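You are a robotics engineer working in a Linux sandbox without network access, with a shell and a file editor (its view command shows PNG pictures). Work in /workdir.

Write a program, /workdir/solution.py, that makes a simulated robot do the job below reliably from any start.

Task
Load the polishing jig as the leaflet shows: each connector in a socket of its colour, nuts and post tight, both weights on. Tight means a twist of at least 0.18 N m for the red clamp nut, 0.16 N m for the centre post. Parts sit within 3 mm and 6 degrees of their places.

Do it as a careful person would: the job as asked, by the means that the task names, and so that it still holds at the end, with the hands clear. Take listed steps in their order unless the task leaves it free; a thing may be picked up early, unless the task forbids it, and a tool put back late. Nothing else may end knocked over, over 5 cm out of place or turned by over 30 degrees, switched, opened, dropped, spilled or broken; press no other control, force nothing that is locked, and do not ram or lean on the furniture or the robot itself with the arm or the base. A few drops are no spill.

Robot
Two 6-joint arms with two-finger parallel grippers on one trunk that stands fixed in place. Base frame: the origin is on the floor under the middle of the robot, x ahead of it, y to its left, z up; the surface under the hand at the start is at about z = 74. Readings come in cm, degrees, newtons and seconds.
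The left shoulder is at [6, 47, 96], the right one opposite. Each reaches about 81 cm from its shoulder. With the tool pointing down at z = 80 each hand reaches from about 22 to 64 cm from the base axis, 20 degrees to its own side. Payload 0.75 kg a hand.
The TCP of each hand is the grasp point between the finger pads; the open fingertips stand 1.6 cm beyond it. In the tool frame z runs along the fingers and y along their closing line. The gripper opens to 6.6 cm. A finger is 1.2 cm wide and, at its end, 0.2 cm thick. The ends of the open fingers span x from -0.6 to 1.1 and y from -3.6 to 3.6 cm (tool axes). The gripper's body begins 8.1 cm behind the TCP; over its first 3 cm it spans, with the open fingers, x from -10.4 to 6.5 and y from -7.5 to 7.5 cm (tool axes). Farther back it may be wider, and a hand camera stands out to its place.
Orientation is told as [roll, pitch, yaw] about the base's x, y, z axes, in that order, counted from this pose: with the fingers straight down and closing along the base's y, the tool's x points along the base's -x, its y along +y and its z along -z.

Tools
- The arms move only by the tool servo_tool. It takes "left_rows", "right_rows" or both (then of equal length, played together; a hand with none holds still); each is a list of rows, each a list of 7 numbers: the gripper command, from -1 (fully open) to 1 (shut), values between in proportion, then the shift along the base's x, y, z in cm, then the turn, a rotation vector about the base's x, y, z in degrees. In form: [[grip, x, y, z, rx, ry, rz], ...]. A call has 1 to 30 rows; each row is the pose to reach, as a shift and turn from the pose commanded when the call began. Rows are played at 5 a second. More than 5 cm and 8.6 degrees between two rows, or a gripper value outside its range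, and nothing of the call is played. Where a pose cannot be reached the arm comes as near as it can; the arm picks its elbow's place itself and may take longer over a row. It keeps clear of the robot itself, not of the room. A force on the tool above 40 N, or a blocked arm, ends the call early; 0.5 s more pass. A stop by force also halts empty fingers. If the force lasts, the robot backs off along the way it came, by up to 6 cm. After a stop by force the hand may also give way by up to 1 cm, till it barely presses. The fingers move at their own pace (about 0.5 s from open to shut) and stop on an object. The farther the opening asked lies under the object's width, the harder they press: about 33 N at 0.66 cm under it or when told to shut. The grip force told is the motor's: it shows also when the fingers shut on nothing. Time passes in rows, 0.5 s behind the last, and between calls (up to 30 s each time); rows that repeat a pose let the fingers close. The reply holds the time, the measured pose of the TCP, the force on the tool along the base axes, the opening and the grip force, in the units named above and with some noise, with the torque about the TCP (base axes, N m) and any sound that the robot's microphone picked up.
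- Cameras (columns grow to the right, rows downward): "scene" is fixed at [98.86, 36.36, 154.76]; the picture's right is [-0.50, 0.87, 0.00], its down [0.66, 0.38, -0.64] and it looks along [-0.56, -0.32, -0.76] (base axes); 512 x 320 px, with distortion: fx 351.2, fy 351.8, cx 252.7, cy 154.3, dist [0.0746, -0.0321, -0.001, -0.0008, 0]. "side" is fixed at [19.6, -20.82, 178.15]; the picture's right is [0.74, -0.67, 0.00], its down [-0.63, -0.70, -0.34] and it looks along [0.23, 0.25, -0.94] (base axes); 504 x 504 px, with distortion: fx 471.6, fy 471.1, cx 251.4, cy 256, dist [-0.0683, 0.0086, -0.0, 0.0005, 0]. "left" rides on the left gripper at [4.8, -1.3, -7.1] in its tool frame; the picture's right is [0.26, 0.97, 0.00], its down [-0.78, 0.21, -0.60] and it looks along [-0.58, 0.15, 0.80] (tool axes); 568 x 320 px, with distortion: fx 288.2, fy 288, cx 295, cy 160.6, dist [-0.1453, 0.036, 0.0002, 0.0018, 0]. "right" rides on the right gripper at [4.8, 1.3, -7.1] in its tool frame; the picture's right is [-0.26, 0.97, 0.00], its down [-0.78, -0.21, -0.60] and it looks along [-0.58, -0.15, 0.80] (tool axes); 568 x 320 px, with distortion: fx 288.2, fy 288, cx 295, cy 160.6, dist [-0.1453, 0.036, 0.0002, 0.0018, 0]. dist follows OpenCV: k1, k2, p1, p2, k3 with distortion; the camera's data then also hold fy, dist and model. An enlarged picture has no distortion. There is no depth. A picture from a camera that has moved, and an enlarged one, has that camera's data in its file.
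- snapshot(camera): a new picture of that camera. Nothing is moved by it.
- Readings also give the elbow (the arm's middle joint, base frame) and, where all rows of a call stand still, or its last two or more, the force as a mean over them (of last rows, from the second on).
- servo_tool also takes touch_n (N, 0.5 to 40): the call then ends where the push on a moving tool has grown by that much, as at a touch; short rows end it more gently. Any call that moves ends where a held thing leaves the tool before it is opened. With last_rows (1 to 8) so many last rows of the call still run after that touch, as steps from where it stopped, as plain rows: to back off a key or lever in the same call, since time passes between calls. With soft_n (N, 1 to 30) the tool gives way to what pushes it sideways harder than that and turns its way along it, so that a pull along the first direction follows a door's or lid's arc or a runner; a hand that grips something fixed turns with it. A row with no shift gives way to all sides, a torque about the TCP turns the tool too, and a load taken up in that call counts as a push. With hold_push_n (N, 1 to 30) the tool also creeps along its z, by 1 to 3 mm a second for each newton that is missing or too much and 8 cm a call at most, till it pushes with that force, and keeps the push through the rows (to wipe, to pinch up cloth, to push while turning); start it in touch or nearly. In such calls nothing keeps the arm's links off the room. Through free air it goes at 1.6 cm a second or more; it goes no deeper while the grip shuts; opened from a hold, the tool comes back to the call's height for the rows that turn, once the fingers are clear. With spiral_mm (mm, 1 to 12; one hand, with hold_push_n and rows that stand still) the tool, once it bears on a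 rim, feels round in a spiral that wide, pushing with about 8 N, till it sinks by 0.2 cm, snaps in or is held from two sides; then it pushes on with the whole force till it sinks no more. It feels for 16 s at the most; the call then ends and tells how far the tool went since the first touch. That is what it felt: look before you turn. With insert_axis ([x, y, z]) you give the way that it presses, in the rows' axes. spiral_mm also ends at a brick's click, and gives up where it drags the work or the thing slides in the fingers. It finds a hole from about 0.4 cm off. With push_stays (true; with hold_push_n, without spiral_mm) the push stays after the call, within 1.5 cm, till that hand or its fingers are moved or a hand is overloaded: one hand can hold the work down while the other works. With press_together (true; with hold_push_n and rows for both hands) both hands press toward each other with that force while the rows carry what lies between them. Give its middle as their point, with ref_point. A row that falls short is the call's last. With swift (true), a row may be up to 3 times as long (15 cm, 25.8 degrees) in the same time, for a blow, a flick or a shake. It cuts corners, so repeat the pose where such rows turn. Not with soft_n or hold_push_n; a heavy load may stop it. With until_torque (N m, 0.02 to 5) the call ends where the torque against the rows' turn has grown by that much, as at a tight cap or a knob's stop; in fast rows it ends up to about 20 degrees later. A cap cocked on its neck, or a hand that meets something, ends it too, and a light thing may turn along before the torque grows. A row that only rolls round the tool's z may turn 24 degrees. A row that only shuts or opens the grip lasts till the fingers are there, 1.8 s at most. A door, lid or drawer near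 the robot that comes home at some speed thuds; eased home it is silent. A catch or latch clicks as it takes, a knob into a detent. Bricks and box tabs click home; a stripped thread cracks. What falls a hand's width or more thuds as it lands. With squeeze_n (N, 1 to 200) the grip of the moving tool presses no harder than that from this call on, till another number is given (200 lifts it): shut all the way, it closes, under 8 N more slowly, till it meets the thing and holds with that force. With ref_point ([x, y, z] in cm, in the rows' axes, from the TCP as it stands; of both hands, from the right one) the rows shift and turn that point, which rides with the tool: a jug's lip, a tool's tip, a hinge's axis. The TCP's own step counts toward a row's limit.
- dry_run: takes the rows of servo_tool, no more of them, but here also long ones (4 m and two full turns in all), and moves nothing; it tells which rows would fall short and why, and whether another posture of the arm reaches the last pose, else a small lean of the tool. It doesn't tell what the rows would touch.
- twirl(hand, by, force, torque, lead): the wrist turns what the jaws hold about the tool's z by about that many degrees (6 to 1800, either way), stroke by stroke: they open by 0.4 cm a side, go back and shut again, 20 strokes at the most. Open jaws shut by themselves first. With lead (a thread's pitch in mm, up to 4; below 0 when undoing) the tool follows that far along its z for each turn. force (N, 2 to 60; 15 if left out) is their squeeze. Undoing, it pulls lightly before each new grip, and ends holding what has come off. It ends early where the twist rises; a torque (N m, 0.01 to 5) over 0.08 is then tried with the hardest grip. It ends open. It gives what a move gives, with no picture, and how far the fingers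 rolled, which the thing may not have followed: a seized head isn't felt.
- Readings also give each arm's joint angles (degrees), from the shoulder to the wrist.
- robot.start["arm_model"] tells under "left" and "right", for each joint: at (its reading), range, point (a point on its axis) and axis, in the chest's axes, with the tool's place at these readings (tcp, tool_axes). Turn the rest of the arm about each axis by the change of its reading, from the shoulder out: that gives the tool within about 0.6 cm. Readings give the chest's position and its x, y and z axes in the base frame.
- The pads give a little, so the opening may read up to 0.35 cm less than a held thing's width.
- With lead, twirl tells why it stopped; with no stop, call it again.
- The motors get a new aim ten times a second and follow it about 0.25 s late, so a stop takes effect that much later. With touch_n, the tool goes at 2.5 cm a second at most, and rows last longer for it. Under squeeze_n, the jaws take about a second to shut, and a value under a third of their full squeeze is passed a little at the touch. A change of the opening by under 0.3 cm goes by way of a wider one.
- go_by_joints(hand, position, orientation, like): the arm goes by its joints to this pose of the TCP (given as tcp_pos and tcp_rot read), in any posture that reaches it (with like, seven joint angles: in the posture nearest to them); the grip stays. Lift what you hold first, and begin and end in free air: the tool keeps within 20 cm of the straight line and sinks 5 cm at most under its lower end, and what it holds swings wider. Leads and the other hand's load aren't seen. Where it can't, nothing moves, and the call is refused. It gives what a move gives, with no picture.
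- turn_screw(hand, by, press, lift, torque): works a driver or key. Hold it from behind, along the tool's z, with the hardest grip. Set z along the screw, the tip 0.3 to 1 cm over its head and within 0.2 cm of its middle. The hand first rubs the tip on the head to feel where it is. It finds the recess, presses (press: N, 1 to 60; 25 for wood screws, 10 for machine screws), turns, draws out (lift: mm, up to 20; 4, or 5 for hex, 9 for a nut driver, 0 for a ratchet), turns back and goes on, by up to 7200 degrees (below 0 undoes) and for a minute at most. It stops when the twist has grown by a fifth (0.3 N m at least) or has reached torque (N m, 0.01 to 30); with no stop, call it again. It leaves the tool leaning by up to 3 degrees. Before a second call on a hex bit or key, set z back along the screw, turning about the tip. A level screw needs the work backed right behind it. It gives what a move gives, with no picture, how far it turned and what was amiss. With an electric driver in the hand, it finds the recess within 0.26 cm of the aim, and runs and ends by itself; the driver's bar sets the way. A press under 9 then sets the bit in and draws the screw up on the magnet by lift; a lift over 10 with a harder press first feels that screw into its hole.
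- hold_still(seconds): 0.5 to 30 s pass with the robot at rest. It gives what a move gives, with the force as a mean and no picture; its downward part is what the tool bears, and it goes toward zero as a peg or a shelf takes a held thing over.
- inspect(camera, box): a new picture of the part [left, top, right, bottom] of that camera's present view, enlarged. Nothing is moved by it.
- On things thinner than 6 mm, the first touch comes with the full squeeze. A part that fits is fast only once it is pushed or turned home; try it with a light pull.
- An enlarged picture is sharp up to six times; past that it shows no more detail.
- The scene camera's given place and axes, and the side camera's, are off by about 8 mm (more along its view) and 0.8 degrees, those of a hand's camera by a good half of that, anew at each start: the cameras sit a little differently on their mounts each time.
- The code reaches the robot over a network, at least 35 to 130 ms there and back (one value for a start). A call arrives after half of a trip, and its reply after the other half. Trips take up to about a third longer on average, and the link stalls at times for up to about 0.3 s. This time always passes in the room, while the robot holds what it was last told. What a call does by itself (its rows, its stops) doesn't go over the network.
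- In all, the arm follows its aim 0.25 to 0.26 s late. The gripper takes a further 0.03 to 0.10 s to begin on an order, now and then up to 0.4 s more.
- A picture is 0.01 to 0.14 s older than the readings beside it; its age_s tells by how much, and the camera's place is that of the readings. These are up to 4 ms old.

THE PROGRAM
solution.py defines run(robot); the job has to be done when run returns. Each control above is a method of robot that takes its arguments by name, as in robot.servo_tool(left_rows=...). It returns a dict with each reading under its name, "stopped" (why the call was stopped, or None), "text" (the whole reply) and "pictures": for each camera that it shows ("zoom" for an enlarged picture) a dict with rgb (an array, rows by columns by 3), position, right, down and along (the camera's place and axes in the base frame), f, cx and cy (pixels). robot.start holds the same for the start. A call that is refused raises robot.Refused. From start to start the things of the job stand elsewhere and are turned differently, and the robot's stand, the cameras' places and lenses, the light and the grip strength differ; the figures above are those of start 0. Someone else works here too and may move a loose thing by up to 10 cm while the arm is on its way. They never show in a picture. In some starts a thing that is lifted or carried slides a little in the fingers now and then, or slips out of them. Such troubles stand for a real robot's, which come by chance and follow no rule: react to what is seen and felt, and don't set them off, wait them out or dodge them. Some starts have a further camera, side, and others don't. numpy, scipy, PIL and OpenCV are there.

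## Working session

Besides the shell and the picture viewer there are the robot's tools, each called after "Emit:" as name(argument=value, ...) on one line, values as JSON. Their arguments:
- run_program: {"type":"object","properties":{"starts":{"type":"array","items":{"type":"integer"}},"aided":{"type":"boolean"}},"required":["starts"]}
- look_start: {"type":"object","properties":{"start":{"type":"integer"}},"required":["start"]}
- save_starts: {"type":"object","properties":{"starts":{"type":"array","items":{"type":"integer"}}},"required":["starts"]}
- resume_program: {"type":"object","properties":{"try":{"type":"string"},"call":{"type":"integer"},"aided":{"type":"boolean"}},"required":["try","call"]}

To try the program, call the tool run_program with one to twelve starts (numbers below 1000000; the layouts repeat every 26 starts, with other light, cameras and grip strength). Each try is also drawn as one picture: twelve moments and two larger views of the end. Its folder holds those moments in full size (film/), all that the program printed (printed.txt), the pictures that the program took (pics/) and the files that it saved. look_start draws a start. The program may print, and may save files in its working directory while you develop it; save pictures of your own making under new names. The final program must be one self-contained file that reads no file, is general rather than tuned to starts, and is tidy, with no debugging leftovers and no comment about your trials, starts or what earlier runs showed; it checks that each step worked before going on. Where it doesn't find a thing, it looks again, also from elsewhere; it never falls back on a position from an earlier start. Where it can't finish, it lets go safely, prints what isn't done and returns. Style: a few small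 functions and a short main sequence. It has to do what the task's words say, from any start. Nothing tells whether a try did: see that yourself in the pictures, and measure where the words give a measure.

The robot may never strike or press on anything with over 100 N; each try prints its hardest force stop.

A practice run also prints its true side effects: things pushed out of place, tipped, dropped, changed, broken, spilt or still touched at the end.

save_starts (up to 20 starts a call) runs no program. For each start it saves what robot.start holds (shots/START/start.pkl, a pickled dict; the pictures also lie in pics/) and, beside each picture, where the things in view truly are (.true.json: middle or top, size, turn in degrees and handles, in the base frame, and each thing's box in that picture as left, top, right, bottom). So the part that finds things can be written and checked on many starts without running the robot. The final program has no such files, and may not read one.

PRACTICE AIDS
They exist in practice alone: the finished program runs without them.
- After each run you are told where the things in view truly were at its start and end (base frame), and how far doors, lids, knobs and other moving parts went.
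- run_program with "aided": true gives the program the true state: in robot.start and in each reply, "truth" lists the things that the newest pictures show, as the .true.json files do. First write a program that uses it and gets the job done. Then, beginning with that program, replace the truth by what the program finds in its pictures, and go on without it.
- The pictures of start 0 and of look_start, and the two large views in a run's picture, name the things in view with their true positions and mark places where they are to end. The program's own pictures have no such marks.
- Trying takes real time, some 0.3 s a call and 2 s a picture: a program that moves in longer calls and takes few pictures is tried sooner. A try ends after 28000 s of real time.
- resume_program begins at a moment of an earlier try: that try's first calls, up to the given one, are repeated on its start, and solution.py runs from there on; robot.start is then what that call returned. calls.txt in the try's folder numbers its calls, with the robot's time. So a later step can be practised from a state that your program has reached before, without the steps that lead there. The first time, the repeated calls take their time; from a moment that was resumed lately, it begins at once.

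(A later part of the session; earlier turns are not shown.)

```bash
cd /workdir && cat src/h_survey.py src/j_main.py; cat dev/hook.py dev/x2.py dev/x3.py
```

```text
# ---------------------------------------------------------------- finding things on the table

LOOKOUTS = [(25, 20, 30), (40, 10, -30), (30, 45, 75), (45, 25, -15), (25, 55, 75), (40, 30, -30), (25, 5, -15)]
TURNS = (0, 22, -22)

# What gives a thing away: its kind, a patch's tint, length and width, the height on the thing's axis where
# the patch's middle lies, and the ways it may rest (heading from the patch's long side, tilt, roll).
FLAT = [(0, 0, 0)]
SIGNS = [("jig", "white", (9.5, 16), (8, 15), 0, FLAT),
         ("rack", "white", (11, 15), (7.5, 11), 0.6, FLAT),
         ("nut rest", "white", (15, 18.5), (4, 7), 0.6, FLAT),
         ("post rest", "white", (4.3, 6.3), (4, 6), 0.6, FLAT),
         ("weight", "gold", (3.9, 6), (3.3, 5.5), 1.2, FLAT),
         ("weight", "white", (4.2, 5.3), (4, 5.1), 1.3, FLAT),
         ("weight", "odd", (5, 7), (4.6, 6), 0.8, FLAT),
         ("nut", "red", (1.9, 5.5), (1.3, 3.6), 2, [*FLAT, (0, 180, 0), *product(range(0, 360, 60), [75], [0])]),
         ("bar", "black", (4.5, 7.5), (0.8, 3.4), 0.4, [*FLAT, (90, 90, 90)]),
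         ("post", "white", (2, 4.2), (1.7, 3.6), 7.7, FLAT),
         ("post", "odd", (7, 14), (0.8, 4), 5.8, [(0, 85, 0), (180, 85, 0)]),
         ("post", "odd", (5, 25), (1.2, 5), 0, FLAT),
         *[(colour, colour, (0.7, 3.8), (0.5, 1.8), 1.3, [*product((0, 45, 90, 135), [0], [0]),
                                                          *product((0, 180), [90], (0, 90))]) for colour in PLASTIC]]


def tints(rgb):
    """Masks of a picture's colours, with the green mat as the measure of brightness and cast."""
    rgb = cv2.GaussianBlur(rgb, (0, 0), 0.7)
    hue, saturation, value = cv2.split(cv2.cvtColor(rgb, cv2.COLOR_RGB2HSV))
    green = (np.abs(hue - 150) < 17) & (saturation > 0.35) & (value > 0.15)
    mat = np.median(rgb[green], axis=0) if green.mean() > 0.02 else GREEN
    hue, saturation, value = cv2.split(cv2.cvtColor((rgb / mat * GREEN / GREEN[1]).astype(np.float32), cv2.COLOR_RGB2HSV))
    vivid, yellow = (saturation > 0.42) & (value > 0.3), (np.abs(hue - 48) < 22) & (value > 0.55)
    return {"red": vivid & (np.abs(hue - 180) > 160), "blue": vivid & (np.abs(hue - 232) < 22),
            "teal": vivid & (np.abs(hue - 186) < 17), "black": (value < 0.55) & (saturation * value < 0.17),
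            "gold": yellow & (saturation > 0.25), "beige": yellow & (saturation > 0.14),
            "white": (saturation < 0.25) & (value > 0.85), "odd": ~green | (np.abs(value - 1) > 0.25)}


def disc(radius):
    return cv2.getStructuringElement(cv2.MORPH_ELLIPSE, (2 * radius + 1,) * 2)


def grown(mask, radius):
    return cv2.dilate(mask.astype(np.uint8), disc(radius)) > 0


class Overview:
    """A wide picture in which the known things are set apart from the new."""

    def __init__(self, eye, things, points=None):
        self.eye, self.view = eye, eye.view(points)
        self.tints = tints(self.view.rgb)
        self.grid = np.dstack(np.meshgrid(*map(np.arange, self.view.size)))
        self.hidden = grown(self.expect(eye.body()[:1])[1], 6)
        self.hidden[[0, -1]] = self.hidden[:, [0, -1]] = True
        self.explain(things)

    def expect(self, things):
        """The picture that these things would give, and where they would be in it."""
        coarse = self.grid[::2, ::2]
        _, colour, which = render(self.view, things, coarse.reshape(-1, 2) + 0.5)
        layers = np.c_[colour, which >= 0].astype(np.float32).reshape(*coarse.shape[:2], 4)
        layers = cv2.resize(layers, self.view.size.tolist(), interpolation=cv2.INTER_NEAREST)
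        return layers[..., :3], layers[..., 3] > 0

    def explain(self, things):
        """Keep, of each tint, what the known things do not account for."""
        colour, _ = self.expect(things)
        anything = np.isnan(colour[..., 0]) | self.expect([t for t in things if t.kind in ("leaflet", "stand")])[1]
        known = tints(np.nan_to_num(colour))
        self.new = {tint: mask & ~grown(known[tint] | anything, 4) for tint, mask in self.tints.items()}

    def patches(self, tint, level, smooth):
        """Whole patches of a tint as they would lie at a level: outline, pose of the middle, length and width."""
        filled = np.zeros(self.hidden.shape, np.uint8)
        outlines = lambda mask: cv2.findContours(mask, cv2.RETR_EXTERNAL, cv2.CHAIN_APPROX_NONE)[0]
        cv2.drawContours(filled, outlines((self.new[tint] & ~self.hidden).astype(np.uint8)), -1, 1, -1)
        rim = grown(self.hidden, 1)
        for outline in outlines(cv2.morphologyEx(filled, cv2.MORPH_OPEN, disc(smooth))):
            pixels = outline[:, 0]
            (x, y), (a, b), angle = cv2.minAreaRect(self.view.on_level(pixels, level)[:, :2].astype(np.float32))
            if 21 < x < 82 and abs(y) < 58 and rim[pixels[:, 1], pixels[:, 0]].mean() < 0.12:
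                yield outline, pose((x, y, level)) @ spin(2, angle + 90 * (b > a)), max(a, b), min(a, b)

    def leaflets(self):
        """Poses of the leaflet, from the lower edge of a large white patch and either end of it."""
        table = self.view.on_level(self.grid, TABLE)
        sheet = self.new["white"] & ~self.hidden & (table[..., 0] < 85) & (np.abs(table[..., 1]) < 45)
        for outline in cv2.findContours(sheet.astype(np.uint8), cv2.RETR_EXTERNAL, cv2.CHAIN_APPROX_NONE)[0]:
            points = table[outline[:, 0, 1], outline[:, 0, 0], :2].astype(np.float32)
            if cv2.contourArea(points) > 170:
                corners = cv2.approxPolyDP(cv2.convexHull(points), 0.7, True)[:, 0]
                sides = [(a, b) for a, b in zip(corners, np.roll(corners, -1, axis=0)) if a[1] - b[1] > 10]
                if sides:
                    a, b = min(sides, key=lambda side: abs(side[0][0] - side[1][0]) / (side[0][1] - side[1][1]))
                    turn = spin(2, heading_of(a - b) - 90)
                    yield [pose((*end, TABLE)) @ turn @ pose((0, y, 0)) for end, y in ((a, -21), (b, 21))]

    def guesses(self, kind):
        """For each patch that might be a thing of that kind, the poses it could have."""
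        if kind == "leaflet":
            yield from self.leaflets()
        for _, tint, lengths, widths, height, rests in (sign for sign in SIGNS if sign[0] == kind):
            marks = [spin(2, a) @ spin(1, b) @ spin(2, c) @ pose(-UP * height) for a, b, c in rests]
            levels = [-height_of(SHAPES[kind], mark) for mark in marks]
            for outline, T, length, width in self.patches(tint, levels[0], 4 if tint == "white" else 1):
                if lengths[0] < length < lengths[1] and widths[0] < width < widths[1]:
                    if kind == "jig":
                        T = self.toward_blue(outline, T)
                    elif height == 0:
                        T = T @ pose((np.sign(carry(inv(T), self.view.T[:3, 3])[0]) * (length / 2 - 1), 0, 0))
                    if T is not None:
                        yield [self.slid(T, level - levels[0]) @ mark for mark, level in zip(marks, levels)]

    def toward_blue(self, outline, T):
        """The pose of the jig's plate with this outline, turned to its blue sockets."""
        inside = cv2.fillConvexPoly(np.zeros(self.hidden.shape, np.uint8), cv2.convexHull(outline), 1)
        blue = self.view.on_level(self.grid[self.tints["blue"] & grown(inside, 4)], PLATE_TOP + 0.8)
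        if len(blue) < 20 or self.tints["black"][grown(inside, 6) & (inside == 0)].mean() < 0.4:
            return None
        (x, y), _ = cv2.minEnclosingCircle(self.view.on_level(outline[:, 0], PLATE_TOP)[:, :2].astype(np.float32))
        return pose((x, y, PLATE_TOP)) @ spin(2, heading_of((blue.min(axis=0) + blue.max(axis=0)) / 2 - (x, y, 0)))

    def slid(self, T, height):
        """T moved along the line of sight till it is so much higher."""
        ray = self.view.T[:3, 3] - T[:3, 3]
        return pose(ray * height / ray[2]) @ T

    def rested(self, shape, T, things):
        """T moved along the line of sight till the shape rests on the table or on what lies there."""
        T = self.slid(T, -height_of(shape, T))
        poses = np.array([self.slid(T, height) for height in np.arange(0, 3.5, 0.1)])
        points = carry(poses, shape.skin)
        free = np.all([thing.shape.clearance(carry(inv(thing.T), points)).min(axis=1) > -0.09
                       for thing in things if thing.kind in ("jig", "rack", "nut rest", "post rest")] + [poses[:, 3, 3]], axis=0)
        return poses[free.argmax()]

    def identify(self, kind, guesses, things):
        """The fit of a thing of that kind to a close picture, if one of the guesses leads to a good one."""
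        eye, shape, loose = self.eye, SHAPES[kind], kind in GRIPS
        guesses = [self.rested(shape, T, things) if loose else T for T in guesses]
        view = eye.view(np.concatenate([carry(T, shape.edges[:, :3]) for T in guesses]), 1.2)
        unsure = eye.unsure(guesses[0]).diagonal()
        ray = gap(self.slid(guesses[0], 1), guesses[0])
        doubt = spread(0.35, 0.35, 0.02, 0, 0, 5) + np.outer(ray, ray) * (unsure[2] + 0.04) + np.diag(unsure * (0, 0, 0, 1, 1, 0))
        others = eye.body()[:1] + things
        fits = [find([view], shape, T, doubt, others, loose=spread(0.2, 0.2, 0, 12, 12, 15) if loose else None) for T in guesses]
        fit = max(fits, key=lambda fit: fit.score * fit.count ** 0.25)
        if fit.score < (0.62 if loose else 0.55) or fit.count < 60:
            return None
        if loose:
            fit.T = self.rested(shape, fit.T, things)
        return fit


def connectors_in(rack, hand, things):
    """The connectors newly seen in a rack, each known by the colour that shows where its body should be."""
    points, found = carry(rack.T, rack.shape.skin), []
    in_view = hand.camera.shows(points, hand.tool @ hand.mount) > 0.8
    if not (in_view and hand.spot(rack, hand.unsure(rack.T) + SLID, things)):
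        return found
    view = hand.view(points, 3)
    masks, dummies = tints(view.rgb), [Thing(SHAPES["blue"], rack.T @ holder) for holder in HOLDERS]
    pixels = np.dstack(np.meshgrid(*(np.arange(0, n, 2) for n in view.size))).reshape(-1, 2)
    _, colour, which = render(view, [*dummies, rack, *hand.body()[:1]], pixels)
    for k, dummy in enumerate(dummies):
        x, y = pixels[(which == k) & ~np.isnan(colour[:, 0])].T
        shares = {name: masks["gold" if name == "beige" else name][y, x].sum() for name in PLASTIC}
        name = max(shares, key=shares.get)
        if shares[name] > 0.2 * len(x) + 5 and is_new(name, dummy.T, things):
            found.append(Thing(SHAPES[name], dummy.T, name, rack))
    return found


def is_new(kind, T, things):
    return all(norm(gap(T, thing.T)[:3]) > 1.5 for thing in things if thing.kind == kind)


def lookouts(hand, things, turn):
    """Take a hand from one high place to the next, turned so far from its usual heading, and give the overviews."""
    set_jaws(hand, OPEN)
    for x, y, heading in LOOKOUTS:
        travel(hand, pose((x, -y * hand.side, 106)) @ spin(2, (heading + turn) * hand.side) @ DOWN, things)
        yield Overview(hand, things)


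def overviews(hands, things):
    """Wide pictures by both hands and by the onlooker, in rounds that differ."""
    for turn in TURNS:
        for hand in hands:
            yield from lookouts(hand, things, turn)
            park([hand], things)
        for x, y in product((38, 62), (-34, 0, 34)):
            yield Overview(hands[0].onlooker, things, rectangle(34, 44, TABLE) + (x, y, 0))


def gather(overview, kind, count, things):
    """Add the things of a kind that an overview shows, up to a count in all."""
    for guesses in list(overview.guesses(kind)):
        if sum(thing.kind == kind for thing in things) < count:
            fit = overview.identify(kind, guesses, things)
            if fit and is_new(kind, fit.T, things):
                things.append(Thing(SHAPES[kind], fit.T, kind))
                overview.explain(things)


def survey(hands, things, wanted):
    """Look over the table till it holds the wanted number of things of each kind."""
    missing = lambda: {kind for kind in wanted if sum(thing.kind == kind for thing in things) < wanted[kind]}
    for overview in overviews(hands, things) if missing() else ():
        for kind in wanted:
            if kind in missing() and (overview.eye in hands or kind in GRIPS):
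                gather(overview, kind, wanted[kind], things)
            if kind == "rack" and overview.eye in hands and missing() & set(PLASTIC):
                for rack in [thing for thing in things if thing.kind == kind]:
                    things += connectors_in(rack, overview.eye, things)
                overview.explain(things)
        if not missing():
            break
    park(hands, things)


def take_stock(hands, things, wanted):
    """Find the wanted things: first the leaflet and the rack, whose colours could be taken for those of loose parts."""
    for kinds in (["leaflet"], ["rack"], wanted):
        survey(hands, things, {kind: wanted[kind] for kind in kinds})


# ---------------------------------------------------------------- teaching the arms their errors

HIGH_LOOKS = [(0, 15, 30, 0), (-45, 15, 30, 0), (0, 15, 28, -35), (0, 15, 28, 35), (45, 20, 30, 0)]
LOW_LOOKS = [(0, 25, 19, 0), (-50, 25, 19, 0), (-25, 15, 18, -30), (25, 15, 18, 30), (55, 25, 19, 0), (20, 45, 19, 0)]


def study(hand, jig, things, looks, floor):
    """Look at the jig from several sides, learning from each look."""
    for turn, slant, far, roll in looks:
        goal = outlook(hand, jig.T[:3, 3], things, turn * hand.side, slant, far, roll, floor)
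        if goal is not None:
            travel(hand, goal, things)
            fit = hand.sight(jig, hand.unsure(jig.T), things, spread(0.5, 0.5, 0.5, 1, 1, 1))
            if fit.score > 0.75 and fit.count > 200:
                hand.learn(fit, jig)
    travel(hand, parking(hand), things)


def first_sight(hand):
    """Find the camera's mount, and then the jig as the untaught arm sees it."""
    mounted = False
    for turn in TURNS:
        for overview in lookouts(hand, [STAND], turn):
            if not mounted and hand.find_mount():
                mounted, overview = True, Overview(hand, [STAND])
            for guesses in overview.guesses("jig") if mounted else ():
                fit = overview.identify("jig", guesses, [])
                if fit and fit.score > 0.8:
                    return fit
    raise Trouble("the jig was not found")


def find_jig(hands):
    """Find the jig and teach both arms on it, so that they agree on where things are."""
    jig = None
    for hand in hands:
        fit = first_sight(hand)
        jig = jig or Thing(SHAPES["jig"], pose((*fit.T[:2, 3], PLATE_TOP)) @ spin(2, heading_of(fit.T[:, 0])), "jig")
        hand.learn(fit, jig)
        study(hand, jig, [STAND, jig], HIGH_LOOKS, TABLE + 17)
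        if len(hand.lessons) < 4:
            raise Trouble("the jig was not seen well")
        if hand is hands[0]:
            x, y, _, _, _, turn = hand.true.errors[14:]
            jig.T = hand.told.foot @ spin(2, -turn) @ pose((-x, -y, 0)) @ inv(hand.told.foot) @ jig.T
            hand.refit(jig)
    return jig


# ---------------------------------------------------------------- the job

WANTED = {"leaflet": 1, "rack": 1, "nut rest": 1, "post rest": 1, "weight": 2, "nut": 3, "bar": 3, "post": 1,
          **dict.fromkeys(PLASTIC, 2)}


def clearing_leg(hands, seats, things):
    """A leg that takes a part out of the way or brings it within reach, if one has to be."""
    loose = [part for part in things if part.kind in GRIPS and not part.base and not part.cleared]
    for part in sorted(loose, key=lambda part: -part.shape.high[2]):
        leg = None
        if hardship(hands, part, things) == HOPELESS:
            leg = rough_plan(hands, part, things)
        elif in_the_way(hands, part, seats, things):
            leg = plan(hands, part, next(seat for seat in seats if seat.kind == part.kind), things, (1, 3))
        if leg and np.isfinite(leg.cost):
            return leg
        part.cleared = True
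    return None


def next_leg(hands, seat, things):
    """The next leg of the part that is easiest to bring to a seat: straight, with stopovers or roughly."""
    parts = [part for part in things if part.kind == seat.kind and part.base is not seat.base]
    if not parts:
        raise Trouble("no such part was found")
    for planner, limit in ((lambda part: plan(hands, part, seat, things, (0, 0)), DETOUR + 3),
                           (lambda part: plan(hands, part, seat, things), np.inf),
                           (lambda part: rough_plan(hands, part, things), np.inf)):
        leg = min(map(planner, parts), key=lambda leg: leg.cost)
        if leg.cost < limit:
            return leg
    raise Trouble("no way to reach it")


def clear_off(hands, things):
    """Put down what the hands hold, and take them out of the way."""
    for hand in hands:
        with suppress(Trouble):
            if hand.held and hand.holds():
                glide(hand, raised(hand.tool, 6))
                hand.swing(hand.joints)
                set_down(hand, nearest_stopover(hand, things), things)
        hand.held = None
        with suppress(Trouble):
            if leeway(hand, hand.joints[None], things) < 3:
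                let_go(hand)
        with suppress(Trouble):
            park([hand], things)
        with suppress(Trouble):
            hand.swing(hand.told.joints(parking(hand)))


def recover(hands, part, things):
    """Clear off, forget where a part was, along with its rack if it stood in one, and look for it anew."""
    clear_off(hands, things)
    wanted = {kind: count if kind in GRIPS else sum(thing.kind == kind for thing in things)
              for kind, count in WANTED.items()}
    if part:
        gone = part.base if part.base and part.base.kind == "rack" else part
        things[:] = [thing for thing in things if gone not in (thing, thing.base)]
    with suppress(Trouble):
        take_stock(hands, things, wanted)


def carry_out(hands, leg, seat, things):
    """Move a part by one leg, which may end on the seat."""
    park([hand for hand in hands if hand is not leg.hand], things)
    if leg.mark:
        haul(leg, things)
        recover(hands, leg.part, things)
    elif pick(leg.hand, leg.part, leg.grip, things):
        if norm(gap(leg.end, seat.T)[:3]) > 0.1:
            set_down(leg.hand, leg.end, things)
        else:
            seat.T = leg.end
            insert(leg.hand, seat, things)


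def fill(hands, seats, things):
    """Bring a part to the first of the open seats and fasten it, by as many legs and tries as it takes."""
    hand, seat = hands[0], seats[0]
    for _ in range(20):
        part = seat.part
        try:
            if not part:
                leg = clearing_leg(hands, seats, things) or next_leg(hands, seat, things)
                hand, part = leg.hand, leg.part
                carry_out(hands, leg, seat, things)
            if seat.part:
                return fasten(hands, hand, seat, things)
        except Trouble as trouble:
            print(f"Trouble with {seat.name}: {trouble}.")
            recover(hands, None if seat.part else part, things)
    raise Trouble("it did not work in several tries")


def get_ready(hands, things):
    """Find the jig and all other things, and teach the arms. Tells the jig."""
    for hand in hands:
        hand.swing(hand.told.joints(parking(hand)))
    jig = find_jig(hands)
    things.append(jig)
    hands[0].onlooker.views(jig, jig.T[None, :3, 3], things)
    take_stock(hands, things, WANTED)
    for hand in hands:
        study(hand, jig, things, LOW_LOOKS, TABLE)
    return jig


def run(robot):
    onlooker = Onlooker(robot)
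    hands, things, seats = [Hand(robot, name, onlooker) for name in ("left", "right")], [STAND], []
    try:
        seats = seats_of(get_ready(hands, things))
        while seats:
            fill(hands, seats, things)
            seats.pop(0)
        print("The jig is loaded.")
    except Trouble as trouble:
        print(f"Stopped: {trouble}. Not done: {', '.join(seat.name for seat in seats) or 'the whole job'}.")
    clear_off(hands, things)

import pickle,time,os
np.set_printoptions(precision=2, suppress=True, linewidth=200)
LOG=[];PICS=[]
_print=print; _TR=open('trace.txt','w',buffering=1)
def print(*a):
    _print(*a,file=_TR)
    if str(a[0]).startswith(('Trouble','Stopped','The jig','cpu')): _print(f'c{len(LOG)}',*a)
class Spy:
    def __init__(s,r): s.r=r; s.start=r.start; s.Refused=r.Refused; s.n=0
    def __getattr__(s,k):
        f=getattr(s.r,k)
        def g(**kw):
            o=f(**kw); s.n+=1
            LOG.append(dict(call=k,kw=kw,o={a:b for a,b in o.items() if a not in('pictures','truth')},truth=pickle.dumps(o.get('truth')) if k=='inspect' else None))
            return o
        return g
def dump(**kw): pickle.dump(dict(log=LOG,pics=PICS,**kw),open('log.pkl','wb'))
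def drawn(view,shape,T,others,label):
    im=(255*view.rgb**.8).astype(np.uint8); e=Edges(view,shape,T,others)
    if len(e.pixels)>2:
        e.seek(2)
        for u,ok in zip(e.pixels,e.found(np.zeros(6))):
            cv2.circle(im,tuple((u*16).round().astype(int).tolist()),10,(255,255,0) if ok else (255,0,255),-1,cv2.LINE_AA,4)
    cv2.putText(im,label,(4,14),0,.5,(255,255,255),1); return im
_BLOB=open('blob.bin','wb')
def keep(v):
    b=cv2.imencode('.png',(v.rgb*255).round().astype(np.uint8))[1].tobytes(); at=_BLOB.tell(); _BLOB.write(b); _BLOB.flush()
    return dict(at=(at,len(b)),T=v.T,f=v.f,centre=v.centre)
def note(views,shape,guess,doubt,others,f):
    raw=keep
    PICS.append(dict(views=[raw(v) for v in views],guess=guess,doubt=doubt,shape=name_of(shape),others=[(name_of(t.shape),t.T) for t in others],fit=f.T,score=f.score,count=f.count,log=len(LOG)))
    print(f'    #{len(PICS)-1} c{len(LOG)} {name_of(shape)}{"*"*len(views)} {f.score:.2f}/{f.count}',gap(f.T,guess))
_find=find; DEPTH=[0]
def find(views,shape,guess,doubt,others=(),*a,**k):
    DEPTH[0]+=1; f=_find(views,shape,guess,doubt,others,*a,**k); DEPTH[0]-=1
    if not DEPTH[0]: note(views,shape,guess,doubt,others,f)
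    return f
_Fit=Fit
def Fit(views,shape,guess,doubt,others=(),*a,**k):
    f=_Fit(views,shape,guess,doubt,others,*a,**k)
    if not DEPTH[0]: note(views,shape,guess,doubt,others,f)
    return f
def snap(v,**k):
    PICS.append(dict(views=[keep(v)],log=len(LOG),**k))

def name_of(shape):
    for k,v in {**SHAPES,'stand':STAND.shape}.items():
        if v is shape: return k
    if len(shape.firsts)==4 and shape.low[2]<-20: return 'palm%d'%(1 if shape.skin[shape.skin[:,0]>6,1].mean()>0 else -1)
    return round(2*np.abs(shape.skin[np.abs(shape.skin[:,2]-TIP[2])<.02,1]).min(),2) if (np.abs(shape.skin[:,2]-TIP[2])<.02).any() else None

_ov=Overview.__init__
def _ovi(s,eye,*a):
    _ov(s,eye,*a); h=isinstance(eye,Hand); snap(s.view,shape='overview',**(dict(tool=eye.tool,opening=eye.opening,side=eye.side) if h else {})); print(f'  #{len(PICS)-1} overview',eye.name,eye.tool[:3,3] if h else '')
Overview.__init__=_ovi
START={}
KIND={'clamp bar':'bar','red clamp nut':'nut','centre post':'post','ring weight':'weight','blue stub connector':'blue','teal stub connector':'teal','beige stub connector':'beige','connector rack':'rack'}
run1=run
def run(robot):
    t=time.process_time()
    try: run1(Spy(robot))
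    finally: dump(); print('cpu',round(time.process_time()-t),'pics',len(PICS))
def outside(robot,cam,P,half):
    c=Camera(type('R',(),dict(start=START or robot.start)),cam); c.robot=robot; r=c.take(c.T,np.array([P],float),half); snap(View(r))
def save(name,hands,things):
    pickle.dump(dict(n=len(LOG),on={k:v for k,v in hands[0].onlooker.__dict__.items() if k!='robot'},hands=[{k:v for k,v in h.__dict__.items() if k in("width",'aim','joints','opening','grip','heading','sent','doubt','mount','told_mount','hold','mounts','lessons')}|dict(errors=h.true.errors,held=things.index(h.held) if h.held else None,camera={k:v for k,v in h.camera.__dict__.items() if k!='robot'}) for h in hands],things=[(t.kind,t.T,things.index(t.base) if t.base else None) for t in things],cleared=[t.cleared for t in things]),open(f'state_{name}.pkl','wb')); print('CHECKPOINT',name,len(LOG))
def restore(robot,path):
    START.update(pickle.load(open('/workdir/shots/%d/start.pkl'%(int(path.split('start')[1].split('/')[0])%26),'rb')))
    d=pickle.load(open(path,'rb')); hands=[]; on=Onlooker.__new__(Onlooker); on.__dict__.update(d['on']); on.robot=robot
    things=[STAND if k=='stand' else Thing(SHAPES[k],T,k) for k,T,b in d['things']]
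    for t,c in zip(things,d.get('cleared',[])): t.cleared=c
    for t,(k,T,b) in zip(things,d['things']):
        if b is not None: t.rest_on(things[b])
    for name,v in zip(('left','right'),d['hands']):
        h=Hand.__new__(Hand); h.robot,h.name,h.side=robot,name,1 if name=='right' else -1
        h.told,h.true,h.palm=Linkage(h.side),Linkage(h.side,v.pop('errors')),palm_shape(h.side)
        h.camera=Camera.__new__(Camera); h.camera.__dict__.update(v.pop('camera')); h.camera.robot=robot; h.onlooker=on
        h.__dict__.update(v); h.sent=v.get('sent',h.told.tool(h.aim)); h.held=None if h.held is None else things[h.held]; hands.append(h)
    return hands,things
import inspect as _insp
def trace(name,show=lambda *a,**k:''):
    f=globals()[name]
    def g(*a,**k):
        t=time.process_time(); print(f'> {name} c{len(LOG)}',show(*a,**k))
        r=f(*a,**k)
        return r
    globals()[name]=g
def after(name,show):
    f=globals()[name]
    def g(*a,**k):
        r=f(*a,**k); print(f'  < {name} c{len(LOG)}',show(r,*a,**k)); return r
    globals()[name]=g
trace('pick',lambda h,p,g,t:f'{h.name} {p.kind} az{AZIMUTHS[g[0]]} sl{SLANTS[g[1]]} {p.T[:3,3]} tilt {tilt_of(p.T):.0f}')
trace('insert',lambda h,s,t:f'{s.name} az{heading_of(h.tool[:,2]):.0f}')
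trace('set_down',lambda h,e,t:f'{e[:3,3]} tilt {tilt_of(e):.0f}'); trace('survey',lambda h,t,w:[k for k in w if sum(x.kind==k for x in t)<w[k]])
after('peck',lambda r,h,g:f'{gap(h.tool@h.hold,g@h.hold)}')
after('sink',lambda r,h,s:f'{gap(h.tool@h.hold,s.T)}')
after('gauge',lambda r,*a:r if r is None else round(r,2))
after('widest_arc',lambda r,*a:(r[0].name,SLANTS[r[1]],r[2],r[3]))
after('next_leg',lambda r,*a:f'cpu {time.process_time():.0f}')
_orbit=orbit
def orbit(hand,part,start,angle,*a):
    r=_orbit(hand,part,start,angle,*a)
    if angle<0 and 0: print(f'  orbit c{len(LOG)} to {heading_of(hand.tool[:,2]):.0f}',np.array(hand.reply[hand.name+'_torque']),hand.opening)
    return r
_fill=fill; DONE=[]
def fill(hands,seats,things):
    print(f'== {seats[0].name} c{len(LOG)} t{LOG[-1]["o"].get("time_s") if LOG else 0}'); _fill(hands,seats,things); DONE.append(1); save(f's{len(DONE)}',hands,things); dump()
_ready=get_ready
def get_ready(hands,things):
    j=_ready(hands,things); save('survey',hands,things); print('THINGS',*[f'{t.kind}{t.T[:3,3].round(1).tolist()}/{tilt_of(t.T):.0f}' for t in things]); return j
after('clearing_leg',lambda r,*a:r and (r.part.kind,r.end[:3,3],bool(r.mark)))
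trace('haul',lambda l,t:f'{l.hand.name} {l.part.kind} az{AZIMUTHS[l.grip[0]]} sl{SLANTS[l.grip[1]]} {l.mark.T[:3,3]} {l.cost:.1f}')
after('miss_of',lambda r,*a:np.array(r))
after('stands',lambda r,*a:r)
trace('recover'); trace('screw'); after('stroke',lambda r,*a:np.array(r))
TROUBLES=[]; _recover=recover
class Enough(Exception): pass
def recover(hands,part,things):
    TROUBLES.append(1); dump()
    if len(TROUBLES)>MOST or len(LOG)>2600: print('Stopped by dev'); raise Enough
    _recover(hands,part,things); print('THINGS',*[f'{t.kind}{t.T[:3,3].round(1).tolist()}/{tilt_of(t.T):.0f}' for t in things if t.kind in GRIPS])
MOST=6
_run2=run
def run(robot):
    with suppress(Enough): _run2(robot)
def resume(robot,path,first):
    hands,things=restore(robot,path); jig=next(t for t in things if t.kind=='jig'); DONE.extend([0]*first)
    seats=seats_of(jig)
    for k in range(first,len(seats)): fill(hands,seats[k:],things)
    print('The jig is loaded.'); clear_off(hands,things)
```

```bash
cd /workdir && ls runs | tail -12; cat tmp/pk.py; cat dev/t.sh; cat dev/sum.py; grep -n "miss_of\|peck\|sink\|^==" runs/031*55*/trace.txt 2>/dev/null | head -80; awk 'length>120{print FILENAME": "FNR": "length}' src/*.py
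```

```text
030_start33
030_start37
030_start43
030_start49
031_start18
031_start20
031_start21
031_start24
031_start43
031_start55
031_start60
031_start9
exec(open('/workdir/dev/env.py').read())
import re
run=sys.argv[1]; tr=open(f'/workdir/runs/{run}/trace.txt').read().split('\n== ')
for k in map(int,sys.argv[2:]):
    s=tr[k]; print('==',s.split('\n')[0]); kind=s.split()[1]
    end=int(re.findall(r'stands c(\d+) True',s)[-1]); 
    ins=[l for l in s.split('\n') if l.startswith(('> pick','> insert'))]; print(*ins,sep='\n')
    last=None
    for l in s.split('\n'):
        m=re.match(r'\s+#(\d+) c(\d+) (\S+)\* ([\d.]+)/(\d+)',l)
        if m and m[3].startswith(kind): last=(int(m[1]),m[4],m[3])
        if '< peck' in l: pk=l.split('[')[1].split()[:3]
        if '< miss_of' in l or '< gauge' in l:
            c=int(l.split()[2][1:]); p=log(run)['pics'][last[0]]; T=p['fit']; mid=carry(T,(0,0,2.3))
            t=min(true_at(run,c,kind),key=lambda t:norm(np.array(t[1])-mid))
            print(c,'#',*last,'est mid',mid,'axis',T[:2,2]*57.3,'yaw %.0f'%heading_of(T[:,0]),'true',t[1:],'peck',pk,l.split(' ',5)[-1])
#!/bin/bash
# t.sh RUN from_call to_call
awk -v a=$2 -v b=$3 '{if (match($0,/ c[0-9]+/)) c=substr($0,RSTART+2,RLENGTH-2)+0; if (c>=a && c<=b) print}' /workdir/runs/$1/trace.txt | grep -v '^> stroke' | awk '/orbit/{s=$0; gsub(/[\[\]]/," ",s); split(s,w," "); printf "%s/%s ",w[4],w[7]; next}{print}' | sed 's/  */ /g; s/\[ /[/g' | cut -c1-${4:-260}
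import sys,re,glob
for d in sorted(glob.glob(f'/workdir/runs/{sys.argv[1]}_*'),key=lambda d:int(d.split('start')[1])):
    out=[]; cur=None; low=[]; phase=''
    for l in open(d+'/trace.txt'):
        if l.startswith('=='):
            w=l.split(); cur=[(w[2][:2] if w[1]=='a' else w[2][:3]),'']; out.append(cur)
        if cur is None: continue
        if l.startswith('> '): phase=l.split()[1]
        if l.startswith('> pick'): cur[1]+=l.split()[3][0].upper()
        if l.startswith('> set_down'): cur[1]+='>'
        if l.startswith('> haul'): cur[1]+='H'
        if '< peck' in l: cur[1]+='.'
        if '< sink' in l:
            z=float(l.split('[')[1].replace(']','').split()[2]); cur[1]+=('' if abs(z)<.2 else f'({z:.2f})')
        if '< stands' in l and 'False' in l: cur[1]+='F'
        if '< gauge' in l and 'None' in l: cur[1]+='n'
        if l.startswith('Trouble'): cur[1]+='!'
        m=re.match(r'\s+#(\d+) c(\d+) (\S+) ([\d.]+)/(\d+)',l)
        if m and phase not in('survey','recover') and float(m[4])<.55: low.append(f'#{m[1]}{m[3]}{m[4]}/{m[5]}')
    print(d.split('_')[-1],*[a+':'+b for a,b in out]); print('     low',*low[:14],len(low))
92:== a blue connector c127 t238.1
107:  < peck c155 [ 0.    0.05 -0.12  0.21 -0.63  0.46]
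111:  < miss_of c157 [0.09 0.96]
112:  < sink c165 [ 0.02 -0.04  0.02  0.64 -0.82  0.99]
119:== a blue connector c170 tNone
134:  < peck c194 [ 0.02 -0.08 -0.07 -0.35 -0.04  0.01]
138:  < miss_of c196 [0.05 1.09]
142:  < peck c205 [0.07 0.02 0.01 0.25 0.11 0.04]
146:  < miss_of c207 [0.09 1.11]
150:  < peck c217 [-0.07  0.07  0.02  0.37  0.03  0.21]
154:  < miss_of c219 [0.15 1.14]
158:  < peck c227 [0.04 0.01 0.05 0.04 0.31 0.02]
162:  < miss_of c229 [0.1  1.15]
166:  < peck c238 [-0.12 -0.02  0.02  0.14  0.04 -0.38]
170:  < miss_of c240 [0.13 1.12]
174:  < peck c252 [ 0.05 -0.02  0.05  0.11 -0.17  0.1 ]
178:  < miss_of c254 [0.12 1.13]
182:  < peck c264 [-0.07  0.09  0.1   0.48  0.32  0.29]
186:  < miss_of c266 [0.2  1.16]
190:  < peck c273 [ 0.16 -0.13  0.15 -0.22 -0.18  0.16]
194:  < miss_of c275 [0.27 1.25]
198:  < peck c285 [ 0.02 -0.03  0.06 -0.01  0.07  0.09]
202:  < miss_of c287 [0.13 1.18]
206:  < peck c302 [ 0.04  0.04 -0.08  0.07  0.02  0.12]
210:  < miss_of c304 [0.07 1.07]
214:  < peck c314 [ 0.19 -0.07  0.14 -0.1  -0.32 -0.07]
218:  < miss_of c316 [0.32 1.27]
222:  < peck c327 [0.03 0.03 0.06 0.11 0.01 0.15]
226:  < miss_of c329 [0.2  1.14]
230:  < peck c339 [-0.01  0.04 -0.02  0.14 -0.38  0.19]
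234:  < miss_of c341 [0.12 1.08]
238:  < peck c351 [ 0.03 -0.11  0.01 -0.03 -0.02  0.03]
242:  < miss_of c353 [0.1  1.12]
246:  < peck c363 [-0.01 -0.02  0.11  0.04 -0.13 -0.22]
250:  < miss_of c365 [0.21 1.2 ]
254:  < peck c380 [-0.02  0.12  0.02  0.6   0.62 -0.34]
258:  < miss_of c382 [0.11 1.14]
262:  < peck c391 [ 0.04 -0.07  0.05  0.03 -0.06 -0.02]
266:  < miss_of c393 [0.12 1.15]
305:  < peck c464 [ 0.01  0.01 -0.14  0.14 -0.   -0.09]
309:  < miss_of c466 [0.03 0.98]
310:  < sink c473 [ 0.08 -0.04  0.1  -0.79 -0.57  0.02]
317:== a beige connector c478 tNone
332:  < peck c507 [-0.05  0.03 -0.26  0.04  0.04  0.12]
336:  < miss_of c509 [0.02 0.8 ]
337:  < sink c513 [ 0.11 -0.14  0.1   0.14  0.4  -0.22]
344:== a beige connector c518 tNone
359:  < peck c542 [-0.05  0.   -0.16  0.09  0.63 -0.13]
363:  < miss_of c544 [0.04 0.91]
364:  < sink c550 [ 0.04 -0.06  0.02 -0.11  0.69 -0.35]
371:== a teal connector c555 tNone
386:  < peck c584 [ 0.02 -0.   -0.32  0.3  -0.04  0.08]
390:  < miss_of c586 [0.04 0.76]
391:  < sink c593 [ 0.06 -0.04 -0.02  0.61 -0.11  0.55]
398:== a teal connector c598 tNone
413:  < peck c629 [-0.09  0.02 -0.17  0.17  0.62 -0.12]
417:  < miss_of c631 [0.02 0.85]
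418:  < sink c638 [ 0.01 -0.11  0.   -0.27 -0.37 -0.43]
425:== the bar on the blue connectors c643 tNone
438:  < peck c673 [ 0.    0.   -0.25 -0.11 -0.29 -0.25]
442:  < miss_of c675 [0.02 1.9 ]
443:  < sink c684 [ 0.1  -0.06  0.14 -0.24 -0.67 -0.46]
450:== the bar on the beige connectors c689 tNone
463:  < peck c719 [-0.09  0.13 -0.44  0.01  0.45 -0.09]
467:  < miss_of c721 [0.13 1.7 ]
468:  < sink c729 [ 0.06 -0.06  0.03 -0.26  0.28 -0.41]
475:== the bar on the teal connectors c734 tNone
488:  < peck c760 [-0.11  0.07 -0.56  0.59  0.69 -0.01]
492:  < miss_of c762 [0.16 1.57]
493:  < sink c769 [ 0.09 -0.09  0.02  0.22  0.16  0.14]
500:== the nut at the blue connectors c774 tNone
513:  < peck c800 [-0.06  0.1   0.05  0.3   0.47  0.3 ]
517:  < miss_of c802 [0.12 0.65]
521:  < miss_of c805 [0.03 0.5 ]
598:== the nut at the beige connectors c1025 tNone
611:  < peck c1048 [ 0.02  0.05  0.04 -0.12  0.14 -0.19]
615:  < miss_of c1050 [0.06 0.62]
619:  < miss_of c1053 [0.03 0.59]
669:== the nut at the teal connectors c1208 tNone
682:  < peck c1238 [ 0.01  0.01 -0.08 -0.22  0.09 -0.19]
src/c_vision.py: 155: 121
src/h_survey.py: 33: 122
src/h_survey.py: 137: 129
src/h_survey.py: 147: 130
src/h_survey.py: 149: 129
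```

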